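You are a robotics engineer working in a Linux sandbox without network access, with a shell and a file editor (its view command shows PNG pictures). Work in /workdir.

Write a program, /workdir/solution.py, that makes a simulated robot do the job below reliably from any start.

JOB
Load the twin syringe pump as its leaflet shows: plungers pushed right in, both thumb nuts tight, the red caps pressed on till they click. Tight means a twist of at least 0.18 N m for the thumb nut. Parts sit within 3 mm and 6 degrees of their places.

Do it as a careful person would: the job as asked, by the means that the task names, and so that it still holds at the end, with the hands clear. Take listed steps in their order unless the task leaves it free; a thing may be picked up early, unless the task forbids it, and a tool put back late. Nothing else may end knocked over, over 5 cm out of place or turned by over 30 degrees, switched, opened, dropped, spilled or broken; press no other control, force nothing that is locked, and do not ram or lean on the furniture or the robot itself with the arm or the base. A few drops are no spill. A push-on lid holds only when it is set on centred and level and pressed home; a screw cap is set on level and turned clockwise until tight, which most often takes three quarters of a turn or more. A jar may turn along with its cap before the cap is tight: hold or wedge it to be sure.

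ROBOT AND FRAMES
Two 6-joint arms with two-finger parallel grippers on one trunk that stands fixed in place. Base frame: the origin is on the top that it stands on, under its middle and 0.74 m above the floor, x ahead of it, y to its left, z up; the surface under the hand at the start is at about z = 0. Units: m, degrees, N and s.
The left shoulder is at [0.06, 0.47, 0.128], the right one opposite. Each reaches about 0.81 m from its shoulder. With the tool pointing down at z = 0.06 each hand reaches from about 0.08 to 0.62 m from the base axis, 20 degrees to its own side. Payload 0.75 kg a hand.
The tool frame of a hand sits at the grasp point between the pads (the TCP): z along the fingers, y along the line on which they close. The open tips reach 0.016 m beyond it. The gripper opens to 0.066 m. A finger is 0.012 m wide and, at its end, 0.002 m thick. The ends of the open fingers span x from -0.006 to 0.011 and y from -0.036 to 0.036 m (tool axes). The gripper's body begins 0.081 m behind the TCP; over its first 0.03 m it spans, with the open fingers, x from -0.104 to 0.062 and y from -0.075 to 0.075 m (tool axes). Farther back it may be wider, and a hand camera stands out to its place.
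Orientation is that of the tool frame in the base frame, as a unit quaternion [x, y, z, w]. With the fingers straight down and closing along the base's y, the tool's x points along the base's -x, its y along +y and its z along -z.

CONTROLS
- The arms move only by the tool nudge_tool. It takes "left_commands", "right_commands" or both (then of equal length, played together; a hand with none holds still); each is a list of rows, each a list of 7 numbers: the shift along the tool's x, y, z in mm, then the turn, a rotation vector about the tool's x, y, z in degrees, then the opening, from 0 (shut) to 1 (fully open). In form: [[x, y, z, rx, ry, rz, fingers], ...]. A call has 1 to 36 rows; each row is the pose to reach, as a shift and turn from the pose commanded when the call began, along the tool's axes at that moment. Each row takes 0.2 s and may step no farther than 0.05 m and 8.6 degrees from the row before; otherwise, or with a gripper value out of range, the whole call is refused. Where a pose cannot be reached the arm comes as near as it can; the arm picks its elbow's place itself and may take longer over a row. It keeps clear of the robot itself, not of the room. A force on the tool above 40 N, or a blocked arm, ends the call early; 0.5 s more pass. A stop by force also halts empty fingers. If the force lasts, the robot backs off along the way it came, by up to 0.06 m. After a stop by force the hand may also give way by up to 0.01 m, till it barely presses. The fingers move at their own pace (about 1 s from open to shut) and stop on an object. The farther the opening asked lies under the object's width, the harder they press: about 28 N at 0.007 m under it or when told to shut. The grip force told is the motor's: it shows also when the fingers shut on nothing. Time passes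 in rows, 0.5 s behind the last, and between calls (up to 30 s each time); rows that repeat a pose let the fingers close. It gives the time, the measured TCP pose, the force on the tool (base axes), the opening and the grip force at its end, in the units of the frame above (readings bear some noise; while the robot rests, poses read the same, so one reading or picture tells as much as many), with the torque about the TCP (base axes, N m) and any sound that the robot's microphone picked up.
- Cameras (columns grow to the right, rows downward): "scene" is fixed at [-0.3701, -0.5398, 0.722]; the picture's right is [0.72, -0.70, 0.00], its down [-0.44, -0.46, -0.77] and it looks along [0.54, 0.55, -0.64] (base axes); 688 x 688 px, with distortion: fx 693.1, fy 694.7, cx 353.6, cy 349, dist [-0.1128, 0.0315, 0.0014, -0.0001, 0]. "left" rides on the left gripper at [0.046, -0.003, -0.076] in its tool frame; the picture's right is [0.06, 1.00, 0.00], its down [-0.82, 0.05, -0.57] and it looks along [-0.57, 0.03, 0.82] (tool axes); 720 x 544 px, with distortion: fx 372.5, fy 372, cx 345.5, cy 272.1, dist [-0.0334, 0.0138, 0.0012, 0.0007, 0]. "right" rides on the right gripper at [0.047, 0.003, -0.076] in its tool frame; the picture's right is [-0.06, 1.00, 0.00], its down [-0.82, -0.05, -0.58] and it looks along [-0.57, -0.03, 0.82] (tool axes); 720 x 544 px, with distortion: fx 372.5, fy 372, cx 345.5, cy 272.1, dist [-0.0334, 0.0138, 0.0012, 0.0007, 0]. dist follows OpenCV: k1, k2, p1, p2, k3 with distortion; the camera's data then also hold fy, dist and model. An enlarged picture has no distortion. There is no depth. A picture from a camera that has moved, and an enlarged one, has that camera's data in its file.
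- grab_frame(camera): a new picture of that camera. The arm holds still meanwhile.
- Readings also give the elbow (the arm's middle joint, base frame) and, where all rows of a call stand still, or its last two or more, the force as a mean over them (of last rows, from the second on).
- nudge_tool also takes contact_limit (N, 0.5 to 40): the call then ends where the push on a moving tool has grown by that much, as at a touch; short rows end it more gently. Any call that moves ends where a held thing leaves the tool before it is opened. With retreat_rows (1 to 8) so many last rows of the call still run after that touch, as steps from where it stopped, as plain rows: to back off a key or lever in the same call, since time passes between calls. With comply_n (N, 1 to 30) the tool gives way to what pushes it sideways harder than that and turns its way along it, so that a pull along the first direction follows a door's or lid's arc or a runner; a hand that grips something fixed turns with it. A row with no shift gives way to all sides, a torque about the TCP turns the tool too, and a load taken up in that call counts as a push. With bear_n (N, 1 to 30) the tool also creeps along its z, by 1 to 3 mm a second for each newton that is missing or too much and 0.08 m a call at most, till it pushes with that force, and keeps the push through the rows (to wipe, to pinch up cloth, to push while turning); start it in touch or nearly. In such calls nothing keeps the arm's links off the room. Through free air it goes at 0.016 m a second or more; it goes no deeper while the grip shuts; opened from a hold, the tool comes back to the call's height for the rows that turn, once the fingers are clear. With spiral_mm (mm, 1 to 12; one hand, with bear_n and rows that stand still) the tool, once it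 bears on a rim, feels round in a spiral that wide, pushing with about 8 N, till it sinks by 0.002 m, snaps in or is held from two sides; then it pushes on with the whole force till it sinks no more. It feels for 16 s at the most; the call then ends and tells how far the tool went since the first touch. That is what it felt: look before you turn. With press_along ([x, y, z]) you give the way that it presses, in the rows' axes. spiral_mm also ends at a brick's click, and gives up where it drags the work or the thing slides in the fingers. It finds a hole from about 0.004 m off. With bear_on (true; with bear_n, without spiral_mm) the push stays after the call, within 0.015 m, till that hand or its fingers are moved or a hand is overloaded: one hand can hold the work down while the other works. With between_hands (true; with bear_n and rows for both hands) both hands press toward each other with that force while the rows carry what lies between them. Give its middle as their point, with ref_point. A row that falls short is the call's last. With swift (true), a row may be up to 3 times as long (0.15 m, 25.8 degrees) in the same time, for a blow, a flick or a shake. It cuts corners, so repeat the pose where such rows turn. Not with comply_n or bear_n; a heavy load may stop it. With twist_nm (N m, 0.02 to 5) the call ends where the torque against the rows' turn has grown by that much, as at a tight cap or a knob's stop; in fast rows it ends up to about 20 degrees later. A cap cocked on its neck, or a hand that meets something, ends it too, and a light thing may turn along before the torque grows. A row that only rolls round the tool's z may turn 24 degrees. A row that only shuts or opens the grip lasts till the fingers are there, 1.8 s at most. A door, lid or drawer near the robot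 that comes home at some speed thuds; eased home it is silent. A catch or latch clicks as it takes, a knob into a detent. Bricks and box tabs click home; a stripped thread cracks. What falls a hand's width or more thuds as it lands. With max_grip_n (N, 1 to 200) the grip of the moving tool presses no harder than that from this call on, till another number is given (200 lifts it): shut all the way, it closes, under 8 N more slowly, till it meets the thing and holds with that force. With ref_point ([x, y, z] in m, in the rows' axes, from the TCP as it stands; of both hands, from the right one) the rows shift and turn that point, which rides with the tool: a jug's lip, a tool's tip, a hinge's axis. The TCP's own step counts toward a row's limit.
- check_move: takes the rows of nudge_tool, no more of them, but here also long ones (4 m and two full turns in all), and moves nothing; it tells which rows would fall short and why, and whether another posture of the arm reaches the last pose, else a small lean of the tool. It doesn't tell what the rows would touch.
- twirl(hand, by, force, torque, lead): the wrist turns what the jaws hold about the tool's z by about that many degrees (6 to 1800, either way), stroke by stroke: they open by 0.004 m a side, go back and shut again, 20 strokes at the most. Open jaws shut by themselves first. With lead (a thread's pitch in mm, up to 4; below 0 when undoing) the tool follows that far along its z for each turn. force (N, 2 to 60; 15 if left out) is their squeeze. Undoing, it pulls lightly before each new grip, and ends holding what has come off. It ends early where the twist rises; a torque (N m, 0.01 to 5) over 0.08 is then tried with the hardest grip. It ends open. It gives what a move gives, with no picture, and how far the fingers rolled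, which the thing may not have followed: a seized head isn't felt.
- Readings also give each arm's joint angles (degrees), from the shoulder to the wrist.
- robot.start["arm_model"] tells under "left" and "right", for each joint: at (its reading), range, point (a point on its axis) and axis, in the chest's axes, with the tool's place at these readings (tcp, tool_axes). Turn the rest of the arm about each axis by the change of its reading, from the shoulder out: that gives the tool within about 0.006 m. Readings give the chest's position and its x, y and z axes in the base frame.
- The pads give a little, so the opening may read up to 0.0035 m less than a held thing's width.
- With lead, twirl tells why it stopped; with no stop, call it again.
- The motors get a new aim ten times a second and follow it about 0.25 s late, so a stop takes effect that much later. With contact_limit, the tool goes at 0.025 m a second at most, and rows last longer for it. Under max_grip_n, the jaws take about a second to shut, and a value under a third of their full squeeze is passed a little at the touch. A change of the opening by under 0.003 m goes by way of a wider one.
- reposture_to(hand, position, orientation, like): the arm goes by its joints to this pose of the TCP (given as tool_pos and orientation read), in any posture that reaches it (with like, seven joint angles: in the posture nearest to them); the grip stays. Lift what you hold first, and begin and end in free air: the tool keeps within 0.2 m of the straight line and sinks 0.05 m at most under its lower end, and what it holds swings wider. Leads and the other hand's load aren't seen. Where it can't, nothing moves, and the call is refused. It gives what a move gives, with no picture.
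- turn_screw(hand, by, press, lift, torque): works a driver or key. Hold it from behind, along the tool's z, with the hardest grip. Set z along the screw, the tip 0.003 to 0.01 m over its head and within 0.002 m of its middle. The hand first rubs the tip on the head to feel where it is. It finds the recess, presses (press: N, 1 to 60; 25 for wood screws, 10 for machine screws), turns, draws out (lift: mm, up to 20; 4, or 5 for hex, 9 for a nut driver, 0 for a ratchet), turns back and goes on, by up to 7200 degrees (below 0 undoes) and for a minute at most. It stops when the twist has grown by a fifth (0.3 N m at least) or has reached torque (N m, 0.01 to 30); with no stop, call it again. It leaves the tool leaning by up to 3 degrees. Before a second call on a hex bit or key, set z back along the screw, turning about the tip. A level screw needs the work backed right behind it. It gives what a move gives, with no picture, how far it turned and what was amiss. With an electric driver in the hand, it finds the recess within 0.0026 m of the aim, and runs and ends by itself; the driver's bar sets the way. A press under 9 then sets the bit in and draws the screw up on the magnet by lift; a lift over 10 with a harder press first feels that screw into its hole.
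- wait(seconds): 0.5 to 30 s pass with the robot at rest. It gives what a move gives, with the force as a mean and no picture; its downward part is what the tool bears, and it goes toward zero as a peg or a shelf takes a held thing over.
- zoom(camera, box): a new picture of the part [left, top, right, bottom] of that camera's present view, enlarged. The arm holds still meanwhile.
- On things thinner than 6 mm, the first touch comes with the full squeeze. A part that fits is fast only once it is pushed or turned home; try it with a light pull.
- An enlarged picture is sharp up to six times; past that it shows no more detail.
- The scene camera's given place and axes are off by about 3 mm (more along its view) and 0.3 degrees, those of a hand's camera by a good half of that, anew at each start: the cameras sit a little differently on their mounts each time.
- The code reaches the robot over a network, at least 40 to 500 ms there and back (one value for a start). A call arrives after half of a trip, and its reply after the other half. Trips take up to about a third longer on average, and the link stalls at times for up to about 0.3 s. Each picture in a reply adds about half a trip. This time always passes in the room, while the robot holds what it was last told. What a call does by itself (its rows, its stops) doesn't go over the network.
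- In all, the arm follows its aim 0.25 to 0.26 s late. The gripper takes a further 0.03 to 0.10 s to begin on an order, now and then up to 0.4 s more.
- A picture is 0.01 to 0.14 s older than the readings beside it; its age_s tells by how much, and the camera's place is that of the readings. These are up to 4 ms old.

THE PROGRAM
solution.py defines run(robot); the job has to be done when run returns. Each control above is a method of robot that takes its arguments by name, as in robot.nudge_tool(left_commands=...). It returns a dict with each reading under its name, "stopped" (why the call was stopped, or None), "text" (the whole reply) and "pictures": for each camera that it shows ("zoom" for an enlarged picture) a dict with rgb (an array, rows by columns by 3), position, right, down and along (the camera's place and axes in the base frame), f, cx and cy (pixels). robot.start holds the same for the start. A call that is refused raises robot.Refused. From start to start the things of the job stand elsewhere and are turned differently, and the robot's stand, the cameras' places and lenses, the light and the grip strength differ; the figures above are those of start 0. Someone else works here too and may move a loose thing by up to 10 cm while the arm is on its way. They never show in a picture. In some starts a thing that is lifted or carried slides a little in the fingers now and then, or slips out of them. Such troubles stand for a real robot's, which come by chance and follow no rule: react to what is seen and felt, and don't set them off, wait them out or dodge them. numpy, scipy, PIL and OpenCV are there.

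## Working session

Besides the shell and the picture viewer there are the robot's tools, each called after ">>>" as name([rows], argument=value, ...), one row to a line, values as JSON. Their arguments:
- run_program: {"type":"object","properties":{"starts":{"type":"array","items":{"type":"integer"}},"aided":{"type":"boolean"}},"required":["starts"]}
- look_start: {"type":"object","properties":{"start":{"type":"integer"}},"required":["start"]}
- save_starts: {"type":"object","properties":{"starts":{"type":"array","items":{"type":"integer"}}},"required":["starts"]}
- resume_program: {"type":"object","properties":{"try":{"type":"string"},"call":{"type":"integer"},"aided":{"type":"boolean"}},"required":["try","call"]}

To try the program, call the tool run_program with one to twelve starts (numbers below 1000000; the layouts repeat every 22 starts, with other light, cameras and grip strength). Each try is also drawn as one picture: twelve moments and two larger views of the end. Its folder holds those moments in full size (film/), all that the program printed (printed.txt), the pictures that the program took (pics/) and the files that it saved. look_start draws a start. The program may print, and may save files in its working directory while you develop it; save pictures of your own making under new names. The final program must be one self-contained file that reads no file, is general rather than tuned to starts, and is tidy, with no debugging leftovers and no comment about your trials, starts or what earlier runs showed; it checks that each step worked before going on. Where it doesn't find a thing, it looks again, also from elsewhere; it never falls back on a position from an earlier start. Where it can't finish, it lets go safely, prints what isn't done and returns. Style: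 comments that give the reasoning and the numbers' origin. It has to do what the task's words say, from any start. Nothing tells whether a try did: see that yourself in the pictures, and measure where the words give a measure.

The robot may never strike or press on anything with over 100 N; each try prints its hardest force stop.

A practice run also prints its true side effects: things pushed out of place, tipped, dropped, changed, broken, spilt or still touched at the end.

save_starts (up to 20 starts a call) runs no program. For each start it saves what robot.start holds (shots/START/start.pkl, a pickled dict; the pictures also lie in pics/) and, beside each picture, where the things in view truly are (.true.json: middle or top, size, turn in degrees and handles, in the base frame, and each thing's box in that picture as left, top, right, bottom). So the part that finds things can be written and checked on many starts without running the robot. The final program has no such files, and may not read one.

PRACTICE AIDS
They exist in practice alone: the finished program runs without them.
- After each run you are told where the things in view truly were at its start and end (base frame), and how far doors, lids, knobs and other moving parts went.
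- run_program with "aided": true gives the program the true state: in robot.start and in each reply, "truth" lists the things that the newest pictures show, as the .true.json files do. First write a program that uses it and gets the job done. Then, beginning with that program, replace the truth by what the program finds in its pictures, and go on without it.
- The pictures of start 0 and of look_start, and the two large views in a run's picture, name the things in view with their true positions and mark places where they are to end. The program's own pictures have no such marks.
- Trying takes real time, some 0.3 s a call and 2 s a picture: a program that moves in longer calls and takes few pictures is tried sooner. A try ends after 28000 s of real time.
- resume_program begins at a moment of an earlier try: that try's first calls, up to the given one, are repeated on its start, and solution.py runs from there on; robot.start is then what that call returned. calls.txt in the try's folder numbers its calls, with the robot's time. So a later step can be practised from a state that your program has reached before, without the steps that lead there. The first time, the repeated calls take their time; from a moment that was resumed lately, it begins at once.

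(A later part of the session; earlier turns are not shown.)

```bash
cd /workdir && cat src/40_arm.py src/45_world.py
```

```text
# ----------------------------------------------------------------------------------------------
# The arms.
# ----------------------------------------------------------------------------------------------

# Links in m, from the robot's arm model: the upper arm runs 0.3 up and 0.06 ahead to the elbow.
UPPER_ARM, CRANK, FOREARM, HAND = np.hypot(.06, .3), np.degrees(np.arctan2(.06, .3)), 0.3, 0.2
# The joints' ranges less a few degrees. Near 0 the wrist's pitch is singular, so it stays above 15.
LOWEST, HIGHEST = np.array([-170, -98, 30, -170, 15, -168]), np.array([170, 66, 168, 170, 120, 168])
FULL_OPENING = 0.066
# N m a degree with which each joint's motor pulls toward its aim.
STIFFNESS = np.array([0.75, 4.6, 4.0, 1.35, 0.65, 0.2])
# What the joints' true angles differ from their readings by: a part that stays for the whole start
# (degrees, then m of the shoulder's place), and a part that changes with the posture.
LASTING = np.r_[1.2, 1.2, 1.2, 2.5, 2.5, 2.5, 3 * MM, 3 * MM, 2 * MM]
PASSING = np.r_[.3, .3, .3, .7, .7, .7, 1.5 * MM, 1.5 * MM, 1.5 * MM]


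class Trouble(Exception):
    """A step did not go as meant; the text says what was seen or felt."""


class Arm:
    """One arm: its kinematics, its errors in the filter, and moves that allow for its friction.

    Joint angles are six, in degrees, each positive about its own axis.
    """

    found = True

    def __init__(self, robot, belief, name):
        self.robot, self.belief, self.name = robot, belief, name
        self.shoulder = np.array([0.06, 0.47 if name == 'left' else -0.47, 0.128])
        self.slot, self.errors = belief.enrol(self, 18), np.zeros(18)
        belief.reset(self.slot, np.diag(np.r_[LASTING, PASSING] ** 2))
        self.sounds = []
        self.note(robot.start)
        self.aim, self.looked_at = self.angles, self.angles
        self.play = np.zeros(6)
        self.fingers = min(self.opening / FULL_OPENING, 1)
        self.load = self.width = self.source = None  # the part held, its width there, and where it lay
        self.eye = Body(belief, name)
        self.mount, self.pictures = inv(self.read) @ Picture(robot.start['pictures'][name]).given, 0
        self.eye.put(self.pose() @ self.mount, spread(1.8, 0.25), self)

    def forward(self, q):
        elbow = shift(self.shoulder) @ spin(Z, q[0]) @ spin(Y, q[1]) @ shift([.06, 0, .3])
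        wrist = elbow @ spin(Y, q[2]) @ shift(FOREARM * Z)
        return wrist @ spin(Z, q[3]) @ spin(Y, q[4]) @ spin(Z, q[5]) @ shift(HAND * Z)

    def inverse(self, poses):
        """Joint angles for one pose or many, elbow up; beyond reach the elbow is left straight."""
        wrist = poses[..., :3, 3] - HAND * poses[..., :3, 2] - self.shoulder
        out, up = np.hypot(wrist[..., 0], wrist[..., 1]), wrist[..., 2]
        bend = np.arccos(np.clip((out ** 2 + up ** 2 - UPPER_ARM ** 2 - FOREARM ** 2)
                                 / (2 * UPPER_ARM * FOREARM), -1, 1))
        yaw = np.arctan2(wrist[..., 1], wrist[..., 0])
        lean = np.arctan2(out, up) - np.arctan2(FOREARM * np.sin(bend), UPPER_ARM + FOREARM * np.cos(bend))
        forearm = Rotation.from_euler('ZY', np.stack([yaw, lean + bend], -1)).as_matrix()
        W = np.swapaxes(forearm, -1, -2) @ poses[..., :3, :3]
        q = [yaw, lean, bend, np.arctan2(W[..., 1, 2], W[..., 0, 2]), np.arccos(np.clip(W[..., 2, 2], -1, 1)),
             np.arctan2(W[..., 2, 1], -W[..., 2, 0])]
        return np.degrees(np.stack(q, -1)) + [0, -CRANK, CRANK, 0, 0, 0]

    def note(self, reply):
        self.reply = reply
        turn = Rotation.from_quat(reply[self.name + '_orientation']).as_matrix()
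        self.read = frame(turn, reply[self.name + '_tool_pos'])
        self.angles = self.inverse(self.read)
        self.opening = reply[self.name + '_opening']
        self.force = np.array(reply[self.name + '_force'])
        for line in reply['text'].splitlines():
            if line.startswith('heard:'):
                self.sounds += re.findall('snap|pop', line)

    def pose(self, angles=None):
        """Where the tool truly is at these readings, as far as is known."""
        error = self.errors[:9] + self.errors[9:]
        return shift(error[6:]) @ self.forward((self.angles if angles is None else angles) + error[:6])

    def angles_for(self, poses):
        """The readings at which the tool truly is at these poses."""
        error = self.errors[:9] + self.errors[9:]
        return self.inverse(shift(-error[6:]) @ poses) - error[:6]

    def reaches(self, poses):
        q = self.angles_for(poses)
        return np.all((q > LOWEST) & (q < HIGHEST), -1)

    def forearms(self, poses):
        """Points along the forearm for each of these tool poses."""
        yaw, lean = np.radians(self.angles_for(poses)[:, :2] + [0, CRANK]).T
        elbow = self.shoulder + UPPER_ARM * np.c_[np.sin(lean) * np.cos(yaw), np.sin(lean) * np.sin(yaw), np.cos(lean)]
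        return np.linspace(elbow, poses[:, :3, 3] - HAND * poses[:, :3, 2], 7, axis=1)

    def slope(self):
        own = np.kron(np.eye(2), self.pose()[:3, :3].T) @ np.c_[self.jacobian(np.zeros(3)), np.eye(6, 3)]
        slope = np.zeros((6, len(self.belief.covariance)))
        slope[:, self.slot] = np.tile(own, 2)
        return slope

    def correct(self, change):
        self.errors = self.errors + change

    def note_picture(self, picture):
        """Takes the readings from a picture's camera pose, and loosens the filter for the way since
        the last: the posture's share of the error is forgotten over about 60 degrees of travel."""
        # The camera's pose is given more finely than the tool's; where it sits is averaged over pictures.
        self.pictures += 1
        self.mount = between(self.mount, inv(self.read) @ picture.given, 1 / self.pictures)
        self.angles = self.inverse(picture.given @ inv(self.mount))
        kept = np.exp(-(np.linalg.norm(self.angles - self.looked_at) + 0.5) / 60)
        passing, covariance = slice(self.slot.start + 9, self.slot.stop), self.belief.covariance
        covariance[passing] *= kept
        covariance[:, passing] *= kept
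        covariance[passing, passing] += np.diag(PASSING ** 2) * (1 - kept ** 2)
        self.errors[9:] *= kept
        self.looked_at = self.angles

    def friction(self):
        """How far (degrees) each joint trails its aim, as measured on slow ramps up and down.

        The shoulder's grows with the weight that it bears, and so with the wrist's reach.
        """
        pose = self.pose()
        reach = np.hypot(*(pose[:3, 3] - HAND * pose[:3, 2] - self.shoulder)[:2])
        return np.array([0.33, max(1.5 * reach, 0.4), 0.45, 0.1, 0.1, 0.33])

    def send(self, aims, **options):
        """Sends joint aims as rows. Gives why the robot stopped them, or None."""
        aims = list(aims)
        while aims:
            start = self.forward(self.aim)
            # A row's turn counts from the call's start, so a call has to end short of half a turn.
            turned = np.cumsum([apart(self.forward(a), self.forward(b))[1] for a, b in zip([self.aim] + aims, aims)])
            count = min((turned < 165).sum(), 36)
            batch, aims = aims[:count], aims[count:]
            steps = [step_between(start, self.forward(aim)) for aim in batch]
            rows = [[*map(float, np.r_[s[:3] / MM, np.degrees(s[3:]), self.fingers])] for s in steps]
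            try:
                self.note(self.robot.nudge_tool(**{self.name + '_commands': rows}, **options))
            except self.robot.Refused as refusal:
                raise Trouble(f'the {self.name} arm refused a move: {refusal}') from None
            # A row that falls short ends the call as well, and the robot then aims at what it has reached.
            stopped = self.reply['stopped'] or ''.join(re.findall('out of reach.*', self.reply['text']))
            if stopped:
                self.aim, self.play = self.angles, np.zeros(6)
                return stopped
            self.aim = batch[-1]
        return None

    def follow(self, path):
        """Moves through these readings. A joint that turns back is first led across its friction."""
        band, play, passed, aim, aims = 0.85 * self.friction(), self.play, self.angles, self.aim, []
        for angles in path:
            step = np.where(np.abs(angles - passed) > 0.03, angles - passed, 0)
            led = np.where(step > 0, np.maximum(play, band), np.where(step < 0, np.minimum(play, -band), play))
            aim, play, passed = aim + step + led - play, led, passed + step
            aims.append(aim)
        stopped = self.send(aims + aims[-1:] * (len(aims) > 2))
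        if not stopped:
            short = np.abs(path[-1] - path[0]).max() < 4
            self.play = np.clip(play + short * (passed - self.angles), -1.5 * band, 1.5 * band)
        return stopped

    def travel(self, path):
        stopped = self.follow(path)
        if stopped:
            raise Trouble(f'the {self.name} arm was stopped on its way: {stopped}')

    def line(self, pose, pace=10 * MM):
        """Readings along the straight line from here to a pose, a row (0.2 s) apart."""
        here = self.pose()
        distance, turn = apart(here, pose)
        rows = int(max(distance / pace, turn / 3)) + 1
        return self.angles_for(np.array([between(here, pose, (k + 1) / rows) for k in range(rows)]))

    def jacobian(self, point):
        """How a point of the tool shifts, and the tool turns (base axes), for a degree of each joint."""
        here = self.pose() @ shift(point)
        steps = [step_between(here, self.pose(self.angles + 0.01 * j) @ shift(point)) for j in np.eye(6)]
        return np.kron(np.eye(2), here[:3, :3]) @ np.transpose(steps) / 0.01

    def miss(self, pose, point, free):
        """The shift (base axes) that a point of the tool lacks; along `free` it counts a fifth."""
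        miss = apply(pose, point) - apply(self.pose(), point)
        return miss - 0.8 * free * (miss @ free)

    def trim(self, pose, point, free):
        """A small correction. The big joints stick and then jump, so the wrist does what it can."""
        here = self.pose()
        lacking = np.r_[apply(pose, point) - apply(here, point), here[:3, :3] @ step_between(here, pose)[3:]]
        weights = np.eye(6) / np.radians(1)
        weights[:3, :3] = (np.eye(3) - 0.8 * np.outer(free, free)) / (0.3 * MM)
        slope = weights @ self.jacobian(point)
        reluctance = np.diag(1 / np.array([.15, .1, .15, 1, 1, 1]) ** 2)
        step = np.linalg.solve(slope.T @ slope + reluctance, slope.T @ weights @ lacking)
        before, change = self.angles, step + self.lead(step, 0.7) - self.play
        stopped = self.send(np.linspace(self.aim, self.aim + change, 6)[1:])
        if stopped:
            raise Trouble(f'the {self.name} arm was stopped: {stopped}')
        band = 1.3 * self.friction()
        self.play = np.clip(self.play + change - (self.angles - before), -band, band)

    def lead(self, step, share):
        """The lead over their friction that the joints need for this step; a slight one asks less."""
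        band = share * self.friction()
        full = np.where(step > 0, np.maximum(self.play, band), np.minimum(self.play, -band))
        return self.play + np.minimum(np.abs(step) / 0.08, 1) * (full - self.play)

    def settle(self, pose, within=1 * MM, point=np.zeros(3), free=np.zeros(3), tries=7):
        """Goes straight to a pose in free air, then corrects till a point of the tool is there.

        Each move scatters by about 1 mm, so the corrections go on till one happens to end well.
        """
        slack = self.aim - self.angles - self.play
        for _ in range(tries):
            distance, turn = apart(self.pose() @ shift(point), pose @ shift(point))
            if np.linalg.norm(self.miss(pose, point, free)) < within and turn < 0.6 + 0.4 * within / MM:
                break
            if distance > 3.5 * MM or turn > 1:
                self.travel(self.line(pose))
            else:
                self.trim(pose, point, free)
            if self.borne(-Z, point, slack + self.play) > 8:  # it stands on something: this is as low as it gets
                say('   settle stands on something', self.miss(pose, point, free) * 1e3, self.force)
                self.relieve(slack)
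                break

    def give(self, point):
        """The degrees by which each joint yields to a newton, or a newton metre, at a point of the tool."""
        return np.degrees(self.jacobian(point).T) / STIFFNESS[:, None]

    def borne(self, way, point, free_lag):
        """The force (N) that holds a point of the tool up along `way`.

        The reported force is mostly the big joints' friction (up to 20 N upward), so the load is
        reckoned from how much more the joints lag behind their aims than they do in free air.
        """
        # What each joint tells is blurred by its friction, by a seat's side forces (2 N, 0.1 N m) and
        # by the scatter of each call's aim, which is large in the joints of a stretched arm.
        give, scatter = self.give(point), np.linalg.inv(self.jacobian(np.zeros(3)))
        blur = (np.diag(0.5 * self.friction() + 0.1) ** 2 + give * np.repeat([2, 0.1], 3) ** 2 @ give.T
                + scatter @ spread(0.7, 0.3) @ scatter.T)
        bend = give[:, :3] @ way
        weights = np.linalg.solve(blur, bend)
        return max(weights @ (self.aim - self.angles - free_lag) / (weights @ bend), self.force[2] - 20)

    def relieve(self, slack):
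        self.send(np.linspace(self.aim, self.angles + slack, 4)[1:])
        self.play = np.zeros(6)

    def push(self, goal, way, force, point):
        """Moves along `way` to the pose `goal`, or till a point of the tool is held up with so many
        newtons, and then takes the load off. Gives the distance that was left."""
        def at(short):
            return self.angles_for(shift(-way * short) @ goal)

        def distance():
            return (apply(goal, point) - apply(self.pose(), point)) @ way
        left = aimed = distance()
        slack, lead = self.aim - self.angles - self.play, self.lead(at(left - 3 * MM) - at(left), 0.85)
        borne, heard, begun = 0, len(self.sounds), left
        while left > 0.5 * MM and borne < force and aimed > -0.03 and 'snap' not in self.sounds[heard:]:
            # Strides grow once the mouth of a seat is passed, and shrink with the load (about 1 N a mm).
            aimed -= min(np.clip(0.6 * (begun - left), 3 * MM, 9 * MM), left + 0.5 * MM, (force + 1 - borne) * 0.8 * MM)
            # The soft wrist is led by what the load bends it.
            aim = at(aimed) + slack + lead + 0.8 * max(borne, 0) * (self.give(point)[:, :3] @ way) * [0, 0, 0, 1, 1, 1]
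            if self.send(np.linspace(self.aim, aim, 5)[1:]):
                return distance()
            left, borne = distance(), self.borne(way, point, slack + lead)
            say('   push left %.1f borne %.1f' % (left * 1e3, borne), (apply(self.pose(), point) - apply(goal, point) + way * left) * 1e3, step_between(goal, self.pose())[3:] * 57.3, 'F', self.force)
        self.play = lead
        if borne > 2 and 'snap' not in self.sounds[heard:]:  # a pull of 1 N would undo a snap
            self.relieve(slack)
        return left

    def roll(self, degrees):
        """Turns the last joint alone; gives the torque (N m) that it then bears, friction included."""
        stopped = self.send(np.linspace(self.aim, self.aim + np.eye(6)[5] * degrees, int(abs(degrees) / 20) + 2)[1:])
        # Pads that slip round a tight nut count as a loss of the held thing; the torque tells the rest.
        if stopped and 'left the tool' not in stopped:
            raise Trouble(f'the {self.name} wrist was stopped: {stopped}')
        self.play[5] = np.sign(degrees) * self.friction()[5]
        return -self.forward(self.angles)[:3, 2] @ self.reply[self.name + '_ft_torque']

    def holding(self):
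        """Whether the fingers stand as wide as the load; their pads give by up to 3.5 mm."""
        return -0.006 < self.opening - self.width < 0.004

    def grip(self, opening, squeeze=200):
        self.fingers = float(np.clip(opening / FULL_OPENING, 0, 1))
        return self.send([self.aim] * 2, max_grip_n=squeeze)
# ----------------------------------------------------------------------------------------------
# The world: the things of the job, and looking at them.
# ----------------------------------------------------------------------------------------------

def slump(shape, pose, floor, most):
    """How far a part's middle rises, and it tips about x and y (rad, up to `most`), as it comes to rest."""
    points = apply(pose, probes(shape.solids, 0.004))
    x, y, _ = (points - apply(pose, shape.middle)).T
    rise, *tilt = linprog([1, 0, 0], np.c_[-np.ones(len(x)), -y, x], points[:, 2] - floor(points),
                          bounds=[(None, None), (-most, most), (-most, most)]).x
    axis = (pose[:3, :3] @ shape.axis)[:2]
    return np.r_[rise, tilt - axis * (tilt @ axis)]


class World:
    def __init__(self, robot):
        self.robot, self.belief = robot, Belief()
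        self.left, self.right = self.arms = [Arm(robot, self.belief, name) for name in ('left', 'right')]
        self.scene = Body(self.belief, 'scene')
        self.scene.put(Picture(robot.start['pictures']['scene']).given, spread([3, 3, 5], 0.3))
        self.things = [Body(self.belief, shape.name, shape) for shape in
                       FIXTURES + (BARREL, BARREL, PLUNGER, PLUNGER, BAR, YOKE, CAP, CAP, NUT, NUT)]
        self.pump, self.board = self.landmarks = self.things[:2]
        self.mat_end = -1.0  # its y, once the pump is found
        self.decoys = []  # places at which a closer look did not bear a find out

    def known(self, *shapes):
        return [thing for thing in self.things if thing.found and (not shapes or thing.shape in shapes)]

    def window(self, eye, points, closest):
        """The part of a camera's view that takes in these points, at most so much enlarged."""
        lens = self.robot.start['pictures'][eye.name]
        size = np.array(np.shape(lens['rgb'])[1::-1], float)
        if points is None:
            return [0, 0, *map(int, size)]
        seen = apply(inv(eye.pose()), points)
        flat = np.clip(seen[:, :2] / np.maximum(seen[:, 2:], 0.01), -1, 1)
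        flat *= 1 + lens['dist'][0] * (flat ** 2).sum(1, keepdims=True)
        pixels = np.clip(flat * lens['f'] + [lens['cx'], lens['cy']], 0, size)
        low, high = pixels.min(0), pixels.max(0)
        half = size / 2 * np.clip(((high - low + 60) / size).max(), 1 / closest, 1)
        centre = np.clip((low + high) / 2, half, size - half)
        return [int(v) for v in np.r_[centre - half, centre + half]]

    def picture(self, eye, points=None, closest=2.0):
        reply = self.robot.zoom(camera=eye.name, box=self.window(eye, points, closest))
        picture = Picture(reply['pictures']['zoom'])
        if eye.parent:
            eye.parent.note_picture(picture)
            picture.hide(finger_solids(eye.parent.opening), inv(eye.local), int(picture.f / 70))
        return picture

    def fit(self, picture, eye, things, others=()):
        """A fit of these things; the others only hide them and stand behind them."""
        view = inv(eye.pose())
        bodies = list(things) + [other for other in others if other not in things]
        poses = [view @ body.pose() for body in bodies]
        seen_from = eye.slope()
        slopes = np.array([body.slope() - adjoint(inv(pose)) @ seen_from for body, pose in zip(bodies, poses)])
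        gain = self.belief.gain(np.concatenate(slopes[:len(things)]))
        return Fit(picture, [(body.shape.solids, pose) for body, pose in zip(bodies, poses)], slopes @ gain), gain

    def adopt(self, fit, gain, eye, things):
        """Takes a fit into the filter. The second round mends what linearising left over."""
        self.belief.correct(gain @ fit.z)
        left = [step_between(inv(eye.pose()) @ thing.pose(), pose) for thing, (_, pose) in zip(things, fit.placed())]
        weights = np.tile([1, 1, 1, 0.05, 0.05, 0.05], len(things))
        moves = np.concatenate(fit.moves[:len(things)]) * weights[:, None]
        slack = np.eye(len(fit.z)) * (0.1 * MM) ** 2
        self.belief.correct(gain @ np.linalg.solve(moves.T @ moves + slack, moves.T @ (np.ravel(left) * weights)))
        self.belief.narrow(gain, fit.covariance)

    def match(self, picture, eye, things):
        """Fits these things together; gives those that show where they were expected."""
        view = inv(eye.pose())
        others = [thing for thing in self.known() if picture.takes_in(thing.shape, view @ thing.pose())]
        things = [thing for thing in others if thing in things]
        while things:
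            for thing in things:
                thing.loosen(lying(thing.pose(), 0.1, 0.05, 0.03) if thing.shape in FIXTURES else spread(0.2, 0.2))
            fit, gain = self.fit(picture, eye, things, others)
            fit.solve(list(range(len(things))))
            support = np.where(fit.count > 8, fit.support, 0)[:len(things)]
            if support.min() > 0.5:
                self.adopt(fit, gain, eye, things)
                break
            things.pop(support.argmin())
        for part in (thing for thing in things if thing.shape not in FIXTURES and thing.parent is not self.pump):
            if part.shape is YOKE:
                self.turn_yoke(picture, eye, part, others)
            if part.shape is NUT:
                self.turn_nut(picture, eye, part)
            self.ground(part)
        return things

    def turn_yoke(self, picture, eye, yoke, others):
        """The yoke has the same outline whichever way round it is; the edges within it tell the way."""
        def merit(pose):
            bodies = [yoke] + [other for other in others if other is not yoke]
            fit = Fit(picture, [(body.shape.solids, inv(eye.pose()) @ (pose if body is yoke else body.pose()))
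                                for body in bodies],
                      np.array([np.sqrt(spread(1.5, 1.5)) * (body is yoke) for body in bodies]))
            fit.refine([0], (10, 4))
            return fit.net(0)
        turned_round = [yoke.pose() @ YOKE.flip(axis) for axis in (X, Y, Z)]
        gains = np.array([merit(pose) for pose in turned_round]) - merit(yoke.pose())
        say('   flips', gains)
        if gains.max() > 7:
            yoke.put(turned_round[gains.argmax()], spread(1.5, 2), yoke.parent)

    def turn_nut(self, picture, eye, nut):
        """Across a nut's plain top the brightness varies by a tenth, across its hub's rim by a half."""
        pose = inv(eye.pose()) @ nut.pose()
        squareness = -unit(pose[:3, 3]) @ pose[:3, 2]  # 1 with the top toward the camera, -1 with the hub
        spokes = np.array([np.outer(np.linspace(4.6, 8.7, 10) * MM, rot(Z, a) @ X) for a in range(0, 360, 15)])
        pixels = picture.project(apply(pose, spokes + NUT.middle * (1 + np.sign(squareness))))
        pixels = pixels[picture.shows(pixels).all(1)].astype(np.float32)
        if abs(squareness) > 0.5 and len(pixels) > 8 and picture.f * MM / pose[2, 3] > 1.7:
            brightness = cv2.remap(cv2.blur(picture.channels[..., 0], (3, 3)), pixels, None, cv2.INTER_LINEAR)
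            varies = np.percentile(np.ptp(np.log(brightness + 0.02), axis=1), 60)
            say('   hub %.2f %.2f' % (squareness, varies))
            if varies > 0.35 if squareness > 0 else varies < 0.16:
                nut.put(nut.pose() @ NUT.flip(X), spread(2, 2), nut.parent)

    def ground(self, part):
        """Pictures tell distance and tilt badly, but a part lies as low as what is under it allows."""
        def slope():
            return np.kron(np.eye(2), part.pose()[:3, :3]) @ adjoint(shift(-part.shape.middle)) @ part.slope()
        if part.parent or apply(part.pose(), part.shape.corners)[:, 2].min() > 0.045:  # in a hand, or on the pump
            return
        room = Room(self, part)
        floor = room.floor()
        # At an edge the tilt depends on millimetres; by as much as it does, it is left to the next picture.
        tilts = [slump(part.shape, shift(2 * MM * way) @ part.pose(), floor, 1)[1:] for way in (0 * X, X, -X, Y, -Y)]
        tilt, doubt = np.median(tilts, 0), min(np.ptp(tilts, axis=0).max(), 0.25)
        own = adjoint(frame(part.pose()[:3, :3].T, part.shape.middle))
        part.loosen(own @ spread([0, 0, 10 * doubt], np.degrees([doubt, doubt, 0]) / 2) @ own.T)
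        if np.hypot(*tilt) < np.radians(15) + doubt:  # more means that it is wedged, or leans on something
            for row, turn in zip(slope()[3:], tilt):
                self.belief.observe(row, turn, np.radians(1) + doubt)
        gap = room.distance(apply(part.pose(), probes(part.shape.solids, 0.003))).min()
        say('   ground', part.name, np.degrees(tilt), '%.1f doubt %.0f' % (gap * 1e3, doubt * 57.3), 'up', part.pose()[2, :3] * 57.3)
        self.belief.observe(slope()[2], -gap, (1.5 + 10 * doubt) * MM)

    def look(self, eye, things, points=None, closest=2.0):
        return self.match(self.picture(eye, points, closest), eye, [*things, *self.landmarks])

    def calibrate(self, arm):
        """Finds how a hand camera sits on its mount, from the outlines of the fingers' ends."""
        reply = self.robot.zoom(camera=arm.name, box=self.window(arm.eye, None, 1))
        ends = [solid for k, solid in enumerate(finger_solids(arm.opening)) if k % 3 == 0]
        slope = np.zeros((6, len(self.belief.covariance)))
        slope[:, arm.eye.slot] = -adjoint(arm.eye.local)
        gain = self.belief.gain(slope)
        picture = Picture(reply['pictures']['zoom'])
        rest = [solid for k, solid in enumerate(finger_solids(arm.opening)) if k % 3]
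        picture.hide(rest, inv(arm.eye.local), 12)
        fit = Fit(picture, [(ends, inv(arm.eye.local))], (slope @ gain)[None])
        if fit.solve([0], good=0.6) > 0.35:
            self.belief.correct(gain @ fit.z)
            self.belief.narrow(gain, fit.covariance)
```

```bash
cd /workdir && cat src/50_plan.py
```

```text
# ----------------------------------------------------------------------------------------------
# Planning: which hand takes a part how, and by which way it gets there without touching anything.
# ----------------------------------------------------------------------------------------------

def probes(solids, spacing):
    """Points along the edges of these solids."""
    points = []
    for solid in solids:
        for a, b in solid.corners[solid.edges]:
            points.append(np.linspace(a, b, int(np.linalg.norm(b - a) / spacing) + 2))
    return np.unique(np.concatenate(points).round(4), axis=0)


# The gripper's body is a cross: the fingers' rail, the camera, a housing opposite, the wrist behind.
GRIPPER = [box('black', -42, 42, -77, 77, -111, -75), box('black', 25, 68, -22, 22, -105, -63),
           box('black', -108, -30, -32, 32, -150, -85), turned('black', [(-200, 40), (-111, 40)], 'z', sides=6)]
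GRIPPER_CORNERS = np.concatenate([solid.corners for solid in GRIPPER])
# The robot's own fixtures: the camera mast, leaning back from the origin, and an arm's foot.
MAST = [turned('black', [(0, 52), (30, 52)], 'z', sides=8),
        Solid('black', rectangle(-25, 25, -25, 25, 30), rectangle(-125, -75, -25, 25, 400))]
FOOT = [turned('black', [(0, 105), (20, 105)], 'z', sides=8), turned('black', [(20, 60), (160, 60)], 'z', sides=8)]
# Radius and height (m) of two cylinders about an arm's foot into which check_move lets no part of its hand.
KEEP_OUT = (0.111, 0.078), (0.06, 0.137)
# The bench beyond the mat's right end belongs to another job, whose things stand up to 90 mm high.
NEIGHBOUR = [box('dark', 220, 600, -400, -15, 0, 90)]

TABLE = np.array([[-0.12, -0.62], [0.62, 0.62]])  # the corners of what the hands can reach of it


@functools.cache
def hand_model(opening):
    """The solids of a hand, and points on them that lie closest together at the fingertips."""
    fingers = finger_solids(opening)
    return fingers + GRIPPER, np.r_[probes(fingers[0::3], 0.008), probes(fingers[1::3] + fingers[2::3], 0.025),
                                    probes(GRIPPER, 0.035)]


class Room:
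    """What a hand has to keep clear of, as things stand now."""

    def __init__(self, world, without=None, hands=()):
        self.placed = [(MAST, np.eye(4))] + [(FOOT, shift(arm.shoulder * [1, 1, 0])) for arm in world.arms]
        self.placed += [(NEIGHBOUR, shift(world.mat_end * Y))]
        self.placed += [(GRIPPER + finger_solids(arm.opening), arm.pose()) for arm in hands]
        self.placed += [(thing.shape.bulk, thing.pose()) for thing in world.known() if thing is not without]
        self.corners = np.concatenate([apply(pose, s.corners) for solids, pose in self.placed for s in solids])

    def distance(self, points, beyond=0.03):
        """How far each point is from the table or a thing; far ones just get `beyond`."""
        flat = points.reshape(-1, 3)
        distance = np.minimum(flat[:, 2], beyond)
        for solids, pose in self.placed:
            local = apply(inv(pose), flat)
            corners = np.concatenate([solid.corners for solid in solids])
            near = np.flatnonzero(np.all((local > corners.min(0) - beyond) & (local < corners.max(0) + beyond), 1))
            for solid in solids if len(near) else ():
                distance[near] = np.minimum(distance[near], solid.distance(local[near]))
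        return distance.reshape(points.shape[:-1])

    def floor(self):
        """A function that tells the height of what stands at points of the table."""
        cell = 2 * MM
        heights = np.zeros((np.ptp(TABLE, axis=0)[::-1] / cell).astype(int), np.float32)
        pieces = [apply(pose, solid.corners) for solids, pose in self.placed for solid in solids]
        for corners in sorted(pieces, key=lambda corners: corners[:, 2].max()):
            outline = cv2.convexHull(((corners[:, :2] - TABLE[0]) / cell).astype(np.int32))
            cv2.fillConvexPoly(heights, outline, corners[:, 2].max())

        def height(points):
            u = np.clip((points[..., :2] - TABLE[0]) / cell, 0, np.array(heights.shape[::-1]) - 1).astype(int)
            return heights[u[..., 1], u[..., 0]]
        return height

    def clearance(self, arm, tools, opening, load=None):
        """The room to spare at each tool pose. The body needs 6 mm more than the fingertips."""
        solids, points = hand_model(round(opening, 3))
        x, y, z = np.moveaxis(apply(tools, points) - arm.shoulder * [1, 1, 0], -1, 0)
        from_foot = np.min([np.maximum(np.hypot(x, y) - radius, z - top) for radius, top in KEEP_OUT], (0, 2))
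        margin = 6 * MM * np.clip(-points[:, 2] / 0.08, 0, 1)
        if load is not None:
            carried = apply(load.local, probes(load.shape.bulk, 0.012))
            points, margin = np.r_[points, carried], np.r_[margin, np.zeros(len(carried))]
        spare = np.minimum((self.distance(apply(tools, points)) - margin).min(1), from_foot - 8 * MM)
        spare = np.minimum(spare, self.distance(arm.forearms(tools), 0.07).min(1) - 0.04)
        near = np.linalg.norm(self.corners - tools[:, None, :3, 3], axis=2).min(0) < 0.17
        if near.any():
            corners = apply(np.linalg.inv(tools), self.corners[near])
            for solid in solids:
                spare = np.minimum(spare, solid.distance(corners).min(1) - 4 * MM * (solid in GRIPPER))
        return spare


def strain(arm, tools):
    """What speaks against each tool pose: a lean, a stretched or folded arm, a twisted wrist."""
    cost = np.full(tools.shape[:-2], np.inf)
    down = (tools[..., 2, 2] < -0.45) & (np.abs(tools[..., 2, 1]) < 0.66)
    if down.any():
        T = tools[down]
        q = arm.angles_for(T)
        lean = np.degrees(np.arccos(np.minimum(-T[:, 2, 2], 1)))
        terms = [lean / 30, (lean / 35) ** 2, np.degrees(np.arcsin(T[:, 2, 1])) / 8,
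                 np.maximum(65 - q[:, 2], 0) / 18, np.maximum(q[:, 2] - 150, 0) / 12,
                 np.maximum(45 - q[:, 4], 0) / 20, q[:, 5] / 130]
        cost[down] = np.where(np.all((q > LOWEST + 4) & (q < HIGHEST - 4), 1), np.square(terms).sum(0), np.inf)
    return cost


def stances(arm, room, tools, opening, approach):
    """The cost of each tool pose, counting the room on its approach. The first axis lists choices
    of which one is enough, so of very many poses only the least strained are checked."""
    cost = strain(arm, tools)
    cases = max(np.isfinite(cost).any(0).sum(), 1)
    np.put_along_axis(cost, np.argsort(cost, 0)[max(1000 // cases, 3):], np.inf, 0)
    for offset in approach:
        open_ = np.isfinite(cost)
        if open_.any():
            moved = shift(offset) @ tools[open_]
            spare = room.clearance(arm, moved, opening)
            fine = (spare > -0.5 * MM) & arm.reaches(moved)
            cost[open_] += np.where(fine, np.maximum(1 - spare / (4 * MM), 0) ** 2, np.inf)
    return cost


FROM_ABOVE = [0 * Z, 0.025 * Z, 0.055 * Z]
RELAY_COST = 3  # as bad as a lean of 38 degrees
# How much wider than a part the fingers stand: to take it, to take it in a tight place, to let it go.
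WIDE, TIGHT, LOOSE = 17 * MM, 6 * MM, 10 * MM

Hold = collections.namedtuple('Hold', 'cost arm grip twin opening')


def holds(world, room, shape, pose, count, gape, approach):
    """For each hand and each of a part's first `count` grips, the best way to hold it at this pose."""
    found = []
    for arm, width in itertools.product(world.arms, np.unique(shape.widths[:count])):
        grips = np.flatnonzero(shape.widths[:count] == width)
        costs = stances(arm, room, pose @ shape.twins[:, None] @ shape.grips[grips], width + gape, approach)
        found += [Hold(cost.min(), arm, grip, shape.twins[cost.argmin()], width + gape)
                  for grip, cost in zip(grips, costs.T) if np.isfinite(cost.min())]
    return found


def clear_spots(world, room, shape, lay, arms):
    """Poses in which a part lies free, in reach of these arms and well ahead of the mast."""
    board, slab, usual = world.board.pose(), BOARD.solids[0], lay is shape.lays[0]
    grid = np.mgrid[0.1:0.4:0.015 if len(arms) > 1 else 0.03, -0.42:0.43:0.02].reshape(2, -1).T
    grid = grid[np.all([np.hypot(*(grid - arm.shoulder[:2]).T) < 0.62 for arm in arms], 0)]
    poses = np.array([shift([*place, 0]) @ spin(Z, yaw) for place in grid
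                      for yaw in range(0, 360, 360 if shape is NUT and usual else 30)])
    outline = apply(lay, probes(shape.bulk, 0.015)) * [1, 1, 0]
    poses[slab.distance(apply(inv(board) @ poses, outline + 0.005 * Z)).max(1) < -0.004, 2, 3] = slab.corners[:, 2].max()
    if shape in (BAR, YOKE) and usual:  # long enough to lie across a pair of rails, between their notches
        poses = np.r_[poses, [board @ shift(np.array(place) * MM) @ spin(Z, yaw)
                              for place in ((-55, 90, 24.1), (50, 90, 25.1)) for yaw in (90, -90)]]
    # Taken 9 mm up, the outline is 9 mm from what bears it: nothing else may come nearer.
    return poses[room.distance(apply(poses, outline + 0.009 * Z)).min(1) > 0.008] @ lay


def most_upright(shape, lay, hold):
    """The tool poses of a hold that lean least as the part is laid in this way, and what that costs."""
    tools = shape.twins @ shape.grips[hold.grip]
    lean = np.degrees(np.arccos(np.clip(-(lay @ tools)[:, 2, 2], -1, 1)))
    lean[apply(lay @ tools, GRIPPER_CORNERS)[..., 2].min(1) < 6 * MM] = np.inf  # it would touch the table
    return hold.cost + (lean.min() / 30) ** 2, hold, tools[lean <= lean.min() + 0.5]


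def relay(world, room, shape, lay, ends, best):
    """The spot at which a hold of each of `ends` is easiest, if that costs less than `best`;
    gives the cost, the spot and the hold of the first end."""
    # Each end keeps its eight best grips. Strain is quickly told, so it sets the order of the spots.
    ends = [sorted((most_upright(shape, lay, hold) for hold in end), key=lambda choice: choice[0])[:8] for end in ends]
    result = best, None, None
    if sum(end[0][0] for end in ends) + RELAY_COST >= best:
        return result
    spots = clear_spots(world, room, shape, lay, {end[0][1].arm for end in ends})
    least = sum(np.min([hold.cost + strain(hold.arm, spots @ tools[:, None]).min(0) for _, hold, tools in end], 0)
                for end in ends) + RELAY_COST
    for tried, n in enumerate(np.argsort(least)[:150]):
        if least[n] >= result[0] - 0.03 * tried:  # the longer the search, the more a spot has to promise
            break
        costs = [[hold.cost + stances(hold.arm, room, spots[n] @ tools, shape.widths[hold.grip] + gape, FROM_ABOVE[::2]).min()
                  for _, hold, tools in end] for end, gape in zip(ends, (LOOSE, WIDE))]
        cost = sum(map(min, costs)) + RELAY_COST
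        if cost < result[0]:
            result = cost, spots[n], ends[0][np.argmin(costs[0])][1]
    return result


def stages(world, shape, pose, gives):
    """The ways in which a part at this pose can usefully be laid down: for each the lay, the holds
    that can go on from there (none where it tips over by itself), and a cost for the moves to come."""
    def rank(pose):
        return next((k for k, lay in enumerate(shape.lays) if shape.alike(pose, lay)), len(shape.lays))
    yield shape.lays[0], [gives], 0
    anyhow = [Hold(0, arm, grip, None, None) for arm in world.arms for grip in range(len(shape.grips))]
    # Left about the way up that it is, it can at least be put where there is room to turn it.
    for lay, further in [(lay, 12) for lay in shape.lays[1:rank(pose)]] + [
            (rest, 100) for rest in shape.rests[1:] if shape.alike(pose, rest, 70)]:
        onward = [[hold._replace(cost=min(most_upright(shape, better, hold)[0] for better in shape.lays[:rank(lay)]))
                   for hold in anyhow]] if any(shape.alike(lay, rest) for rest in shape.rests) else []
        yield lay, onward, further


def plan(world, part, seat, approach, movable):
    """The next move of a part toward its seat: a hold and None to bring it there, or a hold and a
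    spot to lay it down where a hand can take it as the seat needs. None and None if no hand fits."""
    shape, room = part.shape, Room(world, part)
    gives = holds(world, room, shape, seat, shape.seating, LOOSE, approach)
    if not gives:
        raise Trouble(f'no hand can get at the place of the {part.name}')
    best = np.inf, None, None
    for count, gape, extra in ((shape.seating, WIDE, 0), (len(shape.grips), TIGHT, 4)):
        if best[0] < extra + RELAY_COST:
            break
        takes = [take._replace(cost=take.cost + extra) for take in holds(world, room, shape, part.pose(), count, gape, FROM_ABOVE)]
        choices = [(take.cost + give.cost, None, take) for take in takes for give in gives if take[1:3] == give[1:3]]
        best = min([best] + choices, key=lambda choice: choice[0])
        for lay, onward, further in stages(world, shape, part.pose(), gives) if takes and movable else ():
            cost, spot, take = relay(world, room, shape, lay, [takes] + onward, best[0] - further)
            if take:
                best = cost + further, spot, take
            if not extra:
                break
    if best[2]: say('plan', part.name, 'cost %.1f' % best[0], best[2].arm.name, 'grip', best[2].grip, 'gape %.0f' % ((best[2].opening - shape.widths[best[2].grip]) * 1e3), best[1] is not None and np.r_[best[1][:3, 3] * 1e3, best[1][2, :3]])
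    return best[2], best[1]


def set_aside(world, arm, wanted):
    """A tool pose at which a hand can lay its part down: as wanted, or else near there.

    A part that has pivoted far in the fingers goes down aslant, and drops level when let go.
    """
    part, shape, room = arm.load, arm.load.shape, Room(world, arm.load)
    places = itertools.chain([wanted[None]], (clear_spots(world, room, shape, lay, [arm]) for lay in shape.lays))
    for spots in places:
        spots, choices = (spots[:, None] @ shape.twins).reshape(-1, 4, 4), []
        for slant in (0, 15, -15, 30, -30, 50, -50) if len(spots) else ():
            tools = spots @ inv(part.local) @ spin(Y, slant)
            lowest = [apply(poses, shape.corners)[..., 2].min(1) for poses in (spots, tools @ part.local)]
            tools[:, 2, 3] += lowest[0] - lowest[1]
            cost = stances(arm, room, tools, arm.width + LOOSE, FROM_ABOVE) + (slant / 12) ** 2
            cost += np.linalg.norm(spots[:, :3, 3] - wanted[:3, 3], axis=1) / 0.2
            choices.append((cost.min(), tools[cost.argmin()]))
            cost, tool = min(choices, key=lambda choice: choice[0])
            if cost < 3:
                break
        if choices and np.isfinite(cost):
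            return tool
    raise Trouble(f'there is nowhere to lay the {part.name} down')


def tool_pose(point, facing, lean=0):
    """Fingers down, the camera looking toward the heading `facing`, the fingers leaning that way."""
    return shift(point) @ spin(Z, facing) @ spin(Y, 180 - lean)


def lookout(world, point, distance):
    """The arm and tool pose from which a hand's camera best sees a point, well above its fingers."""
    room, choices = Room(world), []
    for arm in (arm for arm in world.arms if arm.load is None):
        sighted = apply(arm.eye.local, distance * unit([0, -0.36, 1]))
        tools = np.array([tool_pose(point, facing, lean) @ shift(-sighted)
                          for facing in range(0, 360, 20) for lean in (-25, -10, 5, 20)])
        cost = strain(arm, tools) + np.where(room.clearance(arm, tools, FULL_OPENING) > 0.02, 0, np.inf)
        cost += np.abs(arm.angles_for(tools) - arm.angles).max(1) / 60
        choices.append((cost.min(), arm, tools[cost.argmin()]))
    cost, arm, tool = min(choices, key=lambda choice: choice[0])
    return (arm, tool) if np.isfinite(cost) else None


def raised(arm, angles, height):
    """A posture this much higher, drawn in toward the shoulder where the arm is too short."""
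    pose = shift(height * Z) @ arm.pose(angles)
    wrist = pose[:3, 3] - HAND * pose[:3, 2] - arm.shoulder
    out = np.hypot(*wrist[:2])
    pose[:2, 3] -= wrist[:2] / out * max(out - np.sqrt(max(0.57 ** 2 - wrist[2] ** 2, 0.01)), 0)
    return arm.angles_for(pose) if height else angles


def sweep(arm, stops):
    """Readings a row apart through these postures: at most 28 mm and 6.5 degrees, eased at the ends."""
    fine = np.concatenate([np.linspace(a, b, 24)[1:] for a, b in zip(stops, stops[1:])])
    fine = np.r_[stops[:1], fine]
    poses = [arm.forward(q) for q in fine]
    run = np.cumsum([0] + [max(d / 0.028, a / 6.5) + 1e-6 for d, a in map(apart, poses, poses[1:])])
    rows = int(run[-1]) + 4
    speed = np.minimum(np.minimum(np.arange(1, rows + 1), np.arange(rows, 0, -1)) / 3, 1)
    marks = np.cumsum(speed) / speed.sum() * run[-1]
    return np.transpose([np.interp(marks, run, joint) for joint in fine.T])


def route(world, arm, pose):
    """A free way to a tool pose: straight in the joints, over what lies between, or round the mast."""
    room = Room(world, arm.load, [other for other in world.arms if other is not arm])
    goal = arm.angles_for(pose)
    ends = room.clearance(arm, np.array([arm.pose(), pose]), arm.opening, arm.load)
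    best, heights = None, (0, .04, .09, .15, .22)
    for first, second, detour in sorted(itertools.product(heights, heights, (0, .1)), key=sum):
        stops = [arm.angles, raised(arm, arm.angles, first), raised(arm, goal, second), goal]
        if detour:
            halfway = arm.pose((stops[1] + stops[2]) / 2)
            halfway[0, 3] = 0.2  # between the mast and the leaflet
            stops.insert(2, arm.angles_for(halfway))
        path = sweep(arm, [stops[0], *np.clip(stops[1:], LOWEST, HIGHEST)])
        tools = np.array([arm.pose(q) for q in path])
        # Under way the arm trails and sags by a centimetre or two; near the ends less will do.
        gone = np.linalg.norm(tools[:, None, :3, 3] - [arm.pose()[:3, 3], pose[:3, 3]], axis=2)
        wanted = np.minimum((ends - 3 * MM + 0.25 * gone).min(1), 0.02)
        lacking = (wanted - room.clearance(arm, tools, arm.opening, arm.load)).max()
        if best is None or lacking < best[0]:
            best = lacking, path
        if lacking < 0:
            break
    if best[0] > 0.012:
        raise Trouble(f'there is no free way for the {arm.name} arm')
    return best[1]
```

```bash
cd /workdir && cat src/55_find.py
```

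```text
# ----------------------------------------------------------------------------------------------
# Finding: every way in which a thing could lie is scored by colour; edges then confirm the best.
# ----------------------------------------------------------------------------------------------

# The paints that colour alone tells apart, common ones first; the first three are grounds.
TELLING = ('mat', 'board', 'white', 'dark', 'blue', 'red', 'orange', 'green')
LABELS = np.array([TELLING.index(name) if name in TELLING else -1
                   for name in ({'bright': 'white', 'seal': 'white', 'knurled': 'dark'}.get(paint, paint) for paint in PAINTS)])


def tint(rgb):
    """Brightness and two colour ratios, as logarithms; the 0.04 keeps the grain of dark parts down."""
    red, green, blue = np.moveaxis(np.log(np.asarray(rgb, np.float32) + 0.04), -1, 0)
    return np.stack([(red + green + blue) / 3, red - green, blue - green], -1)


def paint_labels(picture):
    """The likeliest telling paint of each pixel, the mat being the measure of the light."""
    seen, paints = tint(cv2.blur(picture.rgb, (3, 3)) / 255), tint([PAINTS[name] for name in TELLING])
    mat = (np.abs(seen - paints[0]) < [0.7, 0.11, 0.11]).all(2) & (picture.hidden == 0)
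    if mat.mean() > 0.02:
        seen += paints[0] - np.median(seen[mat], 0)
    # Vivid paints vary more in their ratios than grey ones.
    vivid = 0.07 + 0.2 * np.hypot(*paints[:, 1:].T)
    misfits = [(((seen - paint) / np.float32([0.4, v, v])) ** 2).sum(2) + 3 * np.log(v) for paint, v in zip(paints, vivid)]
    labels = np.argmin(misfits, 0)
    # Greys go by brightness alone: against the mat the board is at +0.2, and dark things at -0.25 or less.
    greys = np.array([3, 1, 2])[np.digitize(seen[..., 0] - paints[0, 0], [-0.08, 0.4])]
    return np.where(picture.hidden > 0, -1, np.where(np.isin(labels, [1, 2, 3]), greys, labels))


def swatch(shape, rest):
    """Sample points of a lying shape: within each telling paint, on its underside, and on a ring round it."""
    rng = np.random.default_rng(0)
    cell = np.abs(apply(rest, shape.corners)[:, :2]).max() / 50
    above = Picture(dict(rgb=np.zeros((160, 160, 3)), f=5 / cell, cx=80, cy=80, position=5 * Z,
                         right=X, down=-Y, along=-Z))
    pixels = np.indices((160, 160))[::-1].reshape(2, -1).T
    depth, paint, _ = cast(above, [(shape.solids, inv(above.given) @ rest)], pixels)
    top = np.maximum(5 - depth, 0).reshape(160, 160)
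    points = np.c_[(pixels - 80) * [cell, -cell], np.maximum(top.ravel() - 3 * MM, 0)]
    label = np.where(np.isfinite(depth), LABELS[paint], -1)
    inside = {k: rng.choice(points[label == k], 32) for k in np.unique(label[label >= 0])}
    below = apply(inv(rest), -5 * Z)
    rays = apply(inv(rest), np.concatenate(list(inside.values()))) - below
    reach = np.min([solid.pierce(below, rays)[0] for solid in shape.solids], 0)
    feet = apply(rest, below + rays * np.minimum(reach, 1)[:, None])
    margin = min(int(3 * MM / cell) + 3, 20)
    near, far = (cv2.dilate(top, cv2.getStructuringElement(cv2.MORPH_ELLIPSE, (2 * m + 1,) * 2)).ravel()
                 for m in (margin, margin + 2))
    return inside, feet, rng.choice(np.c_[points[:, :2], far][(far > 0) & (near == 0)], 32)


def lay(places, points):
    """Points of a lying shape at each of many places (x, y, z, yaw in rad)."""
    x, y, z, yaw = places.T[..., None].astype(np.float32)
    u, v, w = points.T.astype(np.float32)
    return np.stack([x + np.cos(yaw) * u - np.sin(yaw) * v, y + np.sin(yaw) * u + np.cos(yaw) * v, z + w], -1)


class Finder:
    """Looks for things in one picture."""

    def __init__(self, world, picture, eye):
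        self.world, self.picture, self.eye = world, picture, eye
        self.labels = paint_labels(picture)

    def evidence(self, label):
        """Where the picture shows a paint that no known thing accounts for."""
        shown = self.labels == label
        for thing in self.world.known():
            same = [solid for solid in thing.shape.solids
                    if LABELS[PAINT_INDEX[solid.paint]] == label or thing.shape is LEAFLET]
            shown &= self.picture.silhouette(same, inv(self.eye.pose()) @ thing.pose()) == 0
        return shown

    def sampler(self, mask, blur):
        """A function that reads the mask, blurred by so many metres of the table, at points."""
        view, scale = inv(self.eye.pose()).astype(np.float32), self.picture.f / (1.2 * self.eye.pose()[2, 3])
        width = int(3 * blur * scale) | 3
        image = np.pad(cv2.blur(mask.astype(np.float32), (width, width)), 1)

        def read(points):
            u = np.clip(self.picture.project(apply(view, points)) + 1.5, 0, self.picture.size + 1).astype(int)
            return image[u[..., 1], u[..., 0]]
        return read

    def guesses(self, shape, rest, floor):
        """The best few (score, pose) of a shape that rests in this way on whatever is under it."""
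        rng = np.random.default_rng(0)
        inside, feet, ring = swatch(shape, rest)
        size = np.ptp(apply(rest, shape.corners)[:, :2], axis=0)
        step = np.clip(size.min() / 4, 0.004, 0.016)
        turn = min(2 * step / size.max(), 0.5)
        masks = [self.evidence(k) for k in inside] + [np.isin(self.labels, [k for k in range(3) if k not in inside])]

        def score(places, blur, every=1):
            *paints, ground = [self.sampler(mask, blur) for mask in masks]
            lift = (floor(lay(places, feet[::every])) - feet[::every, 2]).max(1)
            places[:, 2] = 0 if shape in FIXTURES else np.maximum(lift, 0)
            shares = [read(lay(places, points[::every])).mean(1) for read, points in zip(paints, inside.values())]
            # Seen aslant, the thing itself may hide a point of the ring or its foot, but not both.
            around = np.maximum(*[ground(lay(places, ring[::every] * [1, 1, up])) for up in (0, 1)]).mean(1)
            # One picture leaves the height open, and lying high on something is the less likely.
            return np.prod(shares, 0) ** (1 / len(shares)) * (0.3 + 0.7 * around) * np.maximum(1 - 4 * places[:, 2], 0)

        # A first sieve: the centre of the shape's rarest paint has to fall near pixels of that paint.
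        centre = inside[max(inside)].mean(0)
        grid = np.mgrid[tuple(slice(*ends, step) for ends in TABLE.T)].reshape(2, -1).T
        grid = grid[grid[:, 1] > self.world.mat_end]
        grid = np.c_[grid, centre[2] + floor(grid) * (shape not in FIXTURES)]
        eye = self.eye.pose()[:3, 3]
        grid = grid[np.linalg.norm(grid - eye, axis=1) < 2 * eye[2]]  # farther off, the view is too flat
        promise = self.sampler(masks[-2], max(inside[max(inside)].std(0).max(), step))(grid)
        promise *= 0.1 + self.sampler(masks[-1], size.max() / 1.5)(grid)
        grid = grid[np.argsort(-promise)[:min((promise > 0.002).sum(), 1500)]]
        if not len(grid):
            return []
        yaws = np.arange(0, 2 * np.pi, turn)
        places = np.c_[np.repeat(grid, len(yaws), 0), np.tile(yaws, len(grid))]
        places[:, :2] = lay(places, -centre[None])[:, 0, :2]
        places = places[np.argsort(-score(places, step / 2.5, 4))[:2000]]
        for share, count in ((0.4, 24), (0.2, 10), (0.1, 6), (0, 6)):
            scores, kept = score(places, max(share * step, 1.5 * MM)), []
            order = np.argsort(-scores)
            while len(order) and len(kept) < count:
                kept.append(order[0])
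                away = places[order] - places[order[0]]
                order = order[np.hypot(*away[:, :2].T) + np.abs(np.sin(away[:, 3] / 2)) * size.max()
                              > max(3 * step, size.max() / 4)]
            if share:
                places = np.repeat(places[kept], 80, 0)
                places += share * rng.standard_normal(places.shape) * [step, step, 0, turn]
        return [(scores[k], shift(places[k, :3]) @ spin(Z, np.degrees(places[k, 3])) @ rest) for k in kept]

    def tipped(self, shape, pose, floor):
        """The pose into which a part tips where it lies over an edge, kept on its line of sight."""
        for _ in range(4):
            middle, (rise, *tilt) = apply(pose, shape.middle), slump(shape, pose, floor, 0.2)
            sight = middle - self.eye.pose()[:3, 3]
            pose = shift(middle + sight * rise / sight[2]) @ from_twist(np.r_[0, 0, 0, tilt, 0]) @ shift(-middle) @ pose
        return pose

    def likely(self, shape, rests, floor):
        """The best guesses for all these rests, best first. Another than the usual has to show clearly better."""
        guesses = [(score - 0.1 * (rest is not shape.rests[0]), pose) for rest in rests
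                   for score, pose in self.guesses(shape, rest, floor)
                   if all(np.linalg.norm(apply(pose, shape.middle) - decoy) > 0.015 for decoy in self.world.decoys)]
        guesses.sort(key=lambda guess: -guess[0])
        return [guess for guess in guesses if guess[0] > max(0.2, 0.6 * guesses[0][0])]

    def find(self, thing, hints=()):
        """Gives a lost thing the pose that this picture bears out best, if any does.

        `hints` are poses that compete with those which the colours suggest.
        """
        shape, floor = thing.shape, Room(self.world).floor()
        guesses = self.likely(shape, shape.rests, floor)[:6]
        # The pump and the board stand level, the leaflet as nearly as it is known; parts may lie on an edge.
        sink, rock = {PUMP: (.2, .05), BOARD: (.2, .05), LEAFLET: (1.5, .5)}.get(shape, (6, 5))
        doubt = spread([60, 60, sink], [rock, rock, 15])
        best, likeliest = None, guesses[0][0] if guesses else 0
        for colour, pose in guesses[:4] if shape not in FIXTURES else ():
            tipped = self.tipped(shape, pose, floor)
            if apart(pose, tipped)[1] > 6:
                guesses.append((colour - 0.05, tipped))
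        if self.eye.parent:  # only a hand's camera is near enough to tell a slant
            guesses += [(colour - 0.1, pose) for colour, pose in self.likely(shape, shape.wedges, floor)[:10]]
        for colour, pose in guesses + [(likeliest, hint) for hint in hints]:
            own = adjoint(frame(pose[:3, :3].T, shape.middle))
            thing.put(pose, own @ doubt @ own.T)
            fit, gain = self.world.fit(self.picture, self.eye, [thing], self.world.known())
            fit.refine([0])
            merit = fit.net(0) * (1 + 2 * colour)
            say('   guess', thing.name, 'colour %.2f support %.2f/%d' % (colour, fit.support[0], fit.count[0]), thing.middle() * 1e3, '%.0f' % heading(pose[:3, 0]), 'up', pose[2, :3] * 57.3)
            if fit.support[0] > 0.55 and fit.count[0] > 8 and (best is None or merit > best[0]):
                best = merit, pose, own @ doubt @ own.T, fit, gain
        thing.lose()
        if best:
            thing.put(*best[1:3])
            self.world.adopt(*best[3:], self.eye, [thing])
            if shape not in FIXTURES:
                self.world.ground(thing)
        return thing.found
```

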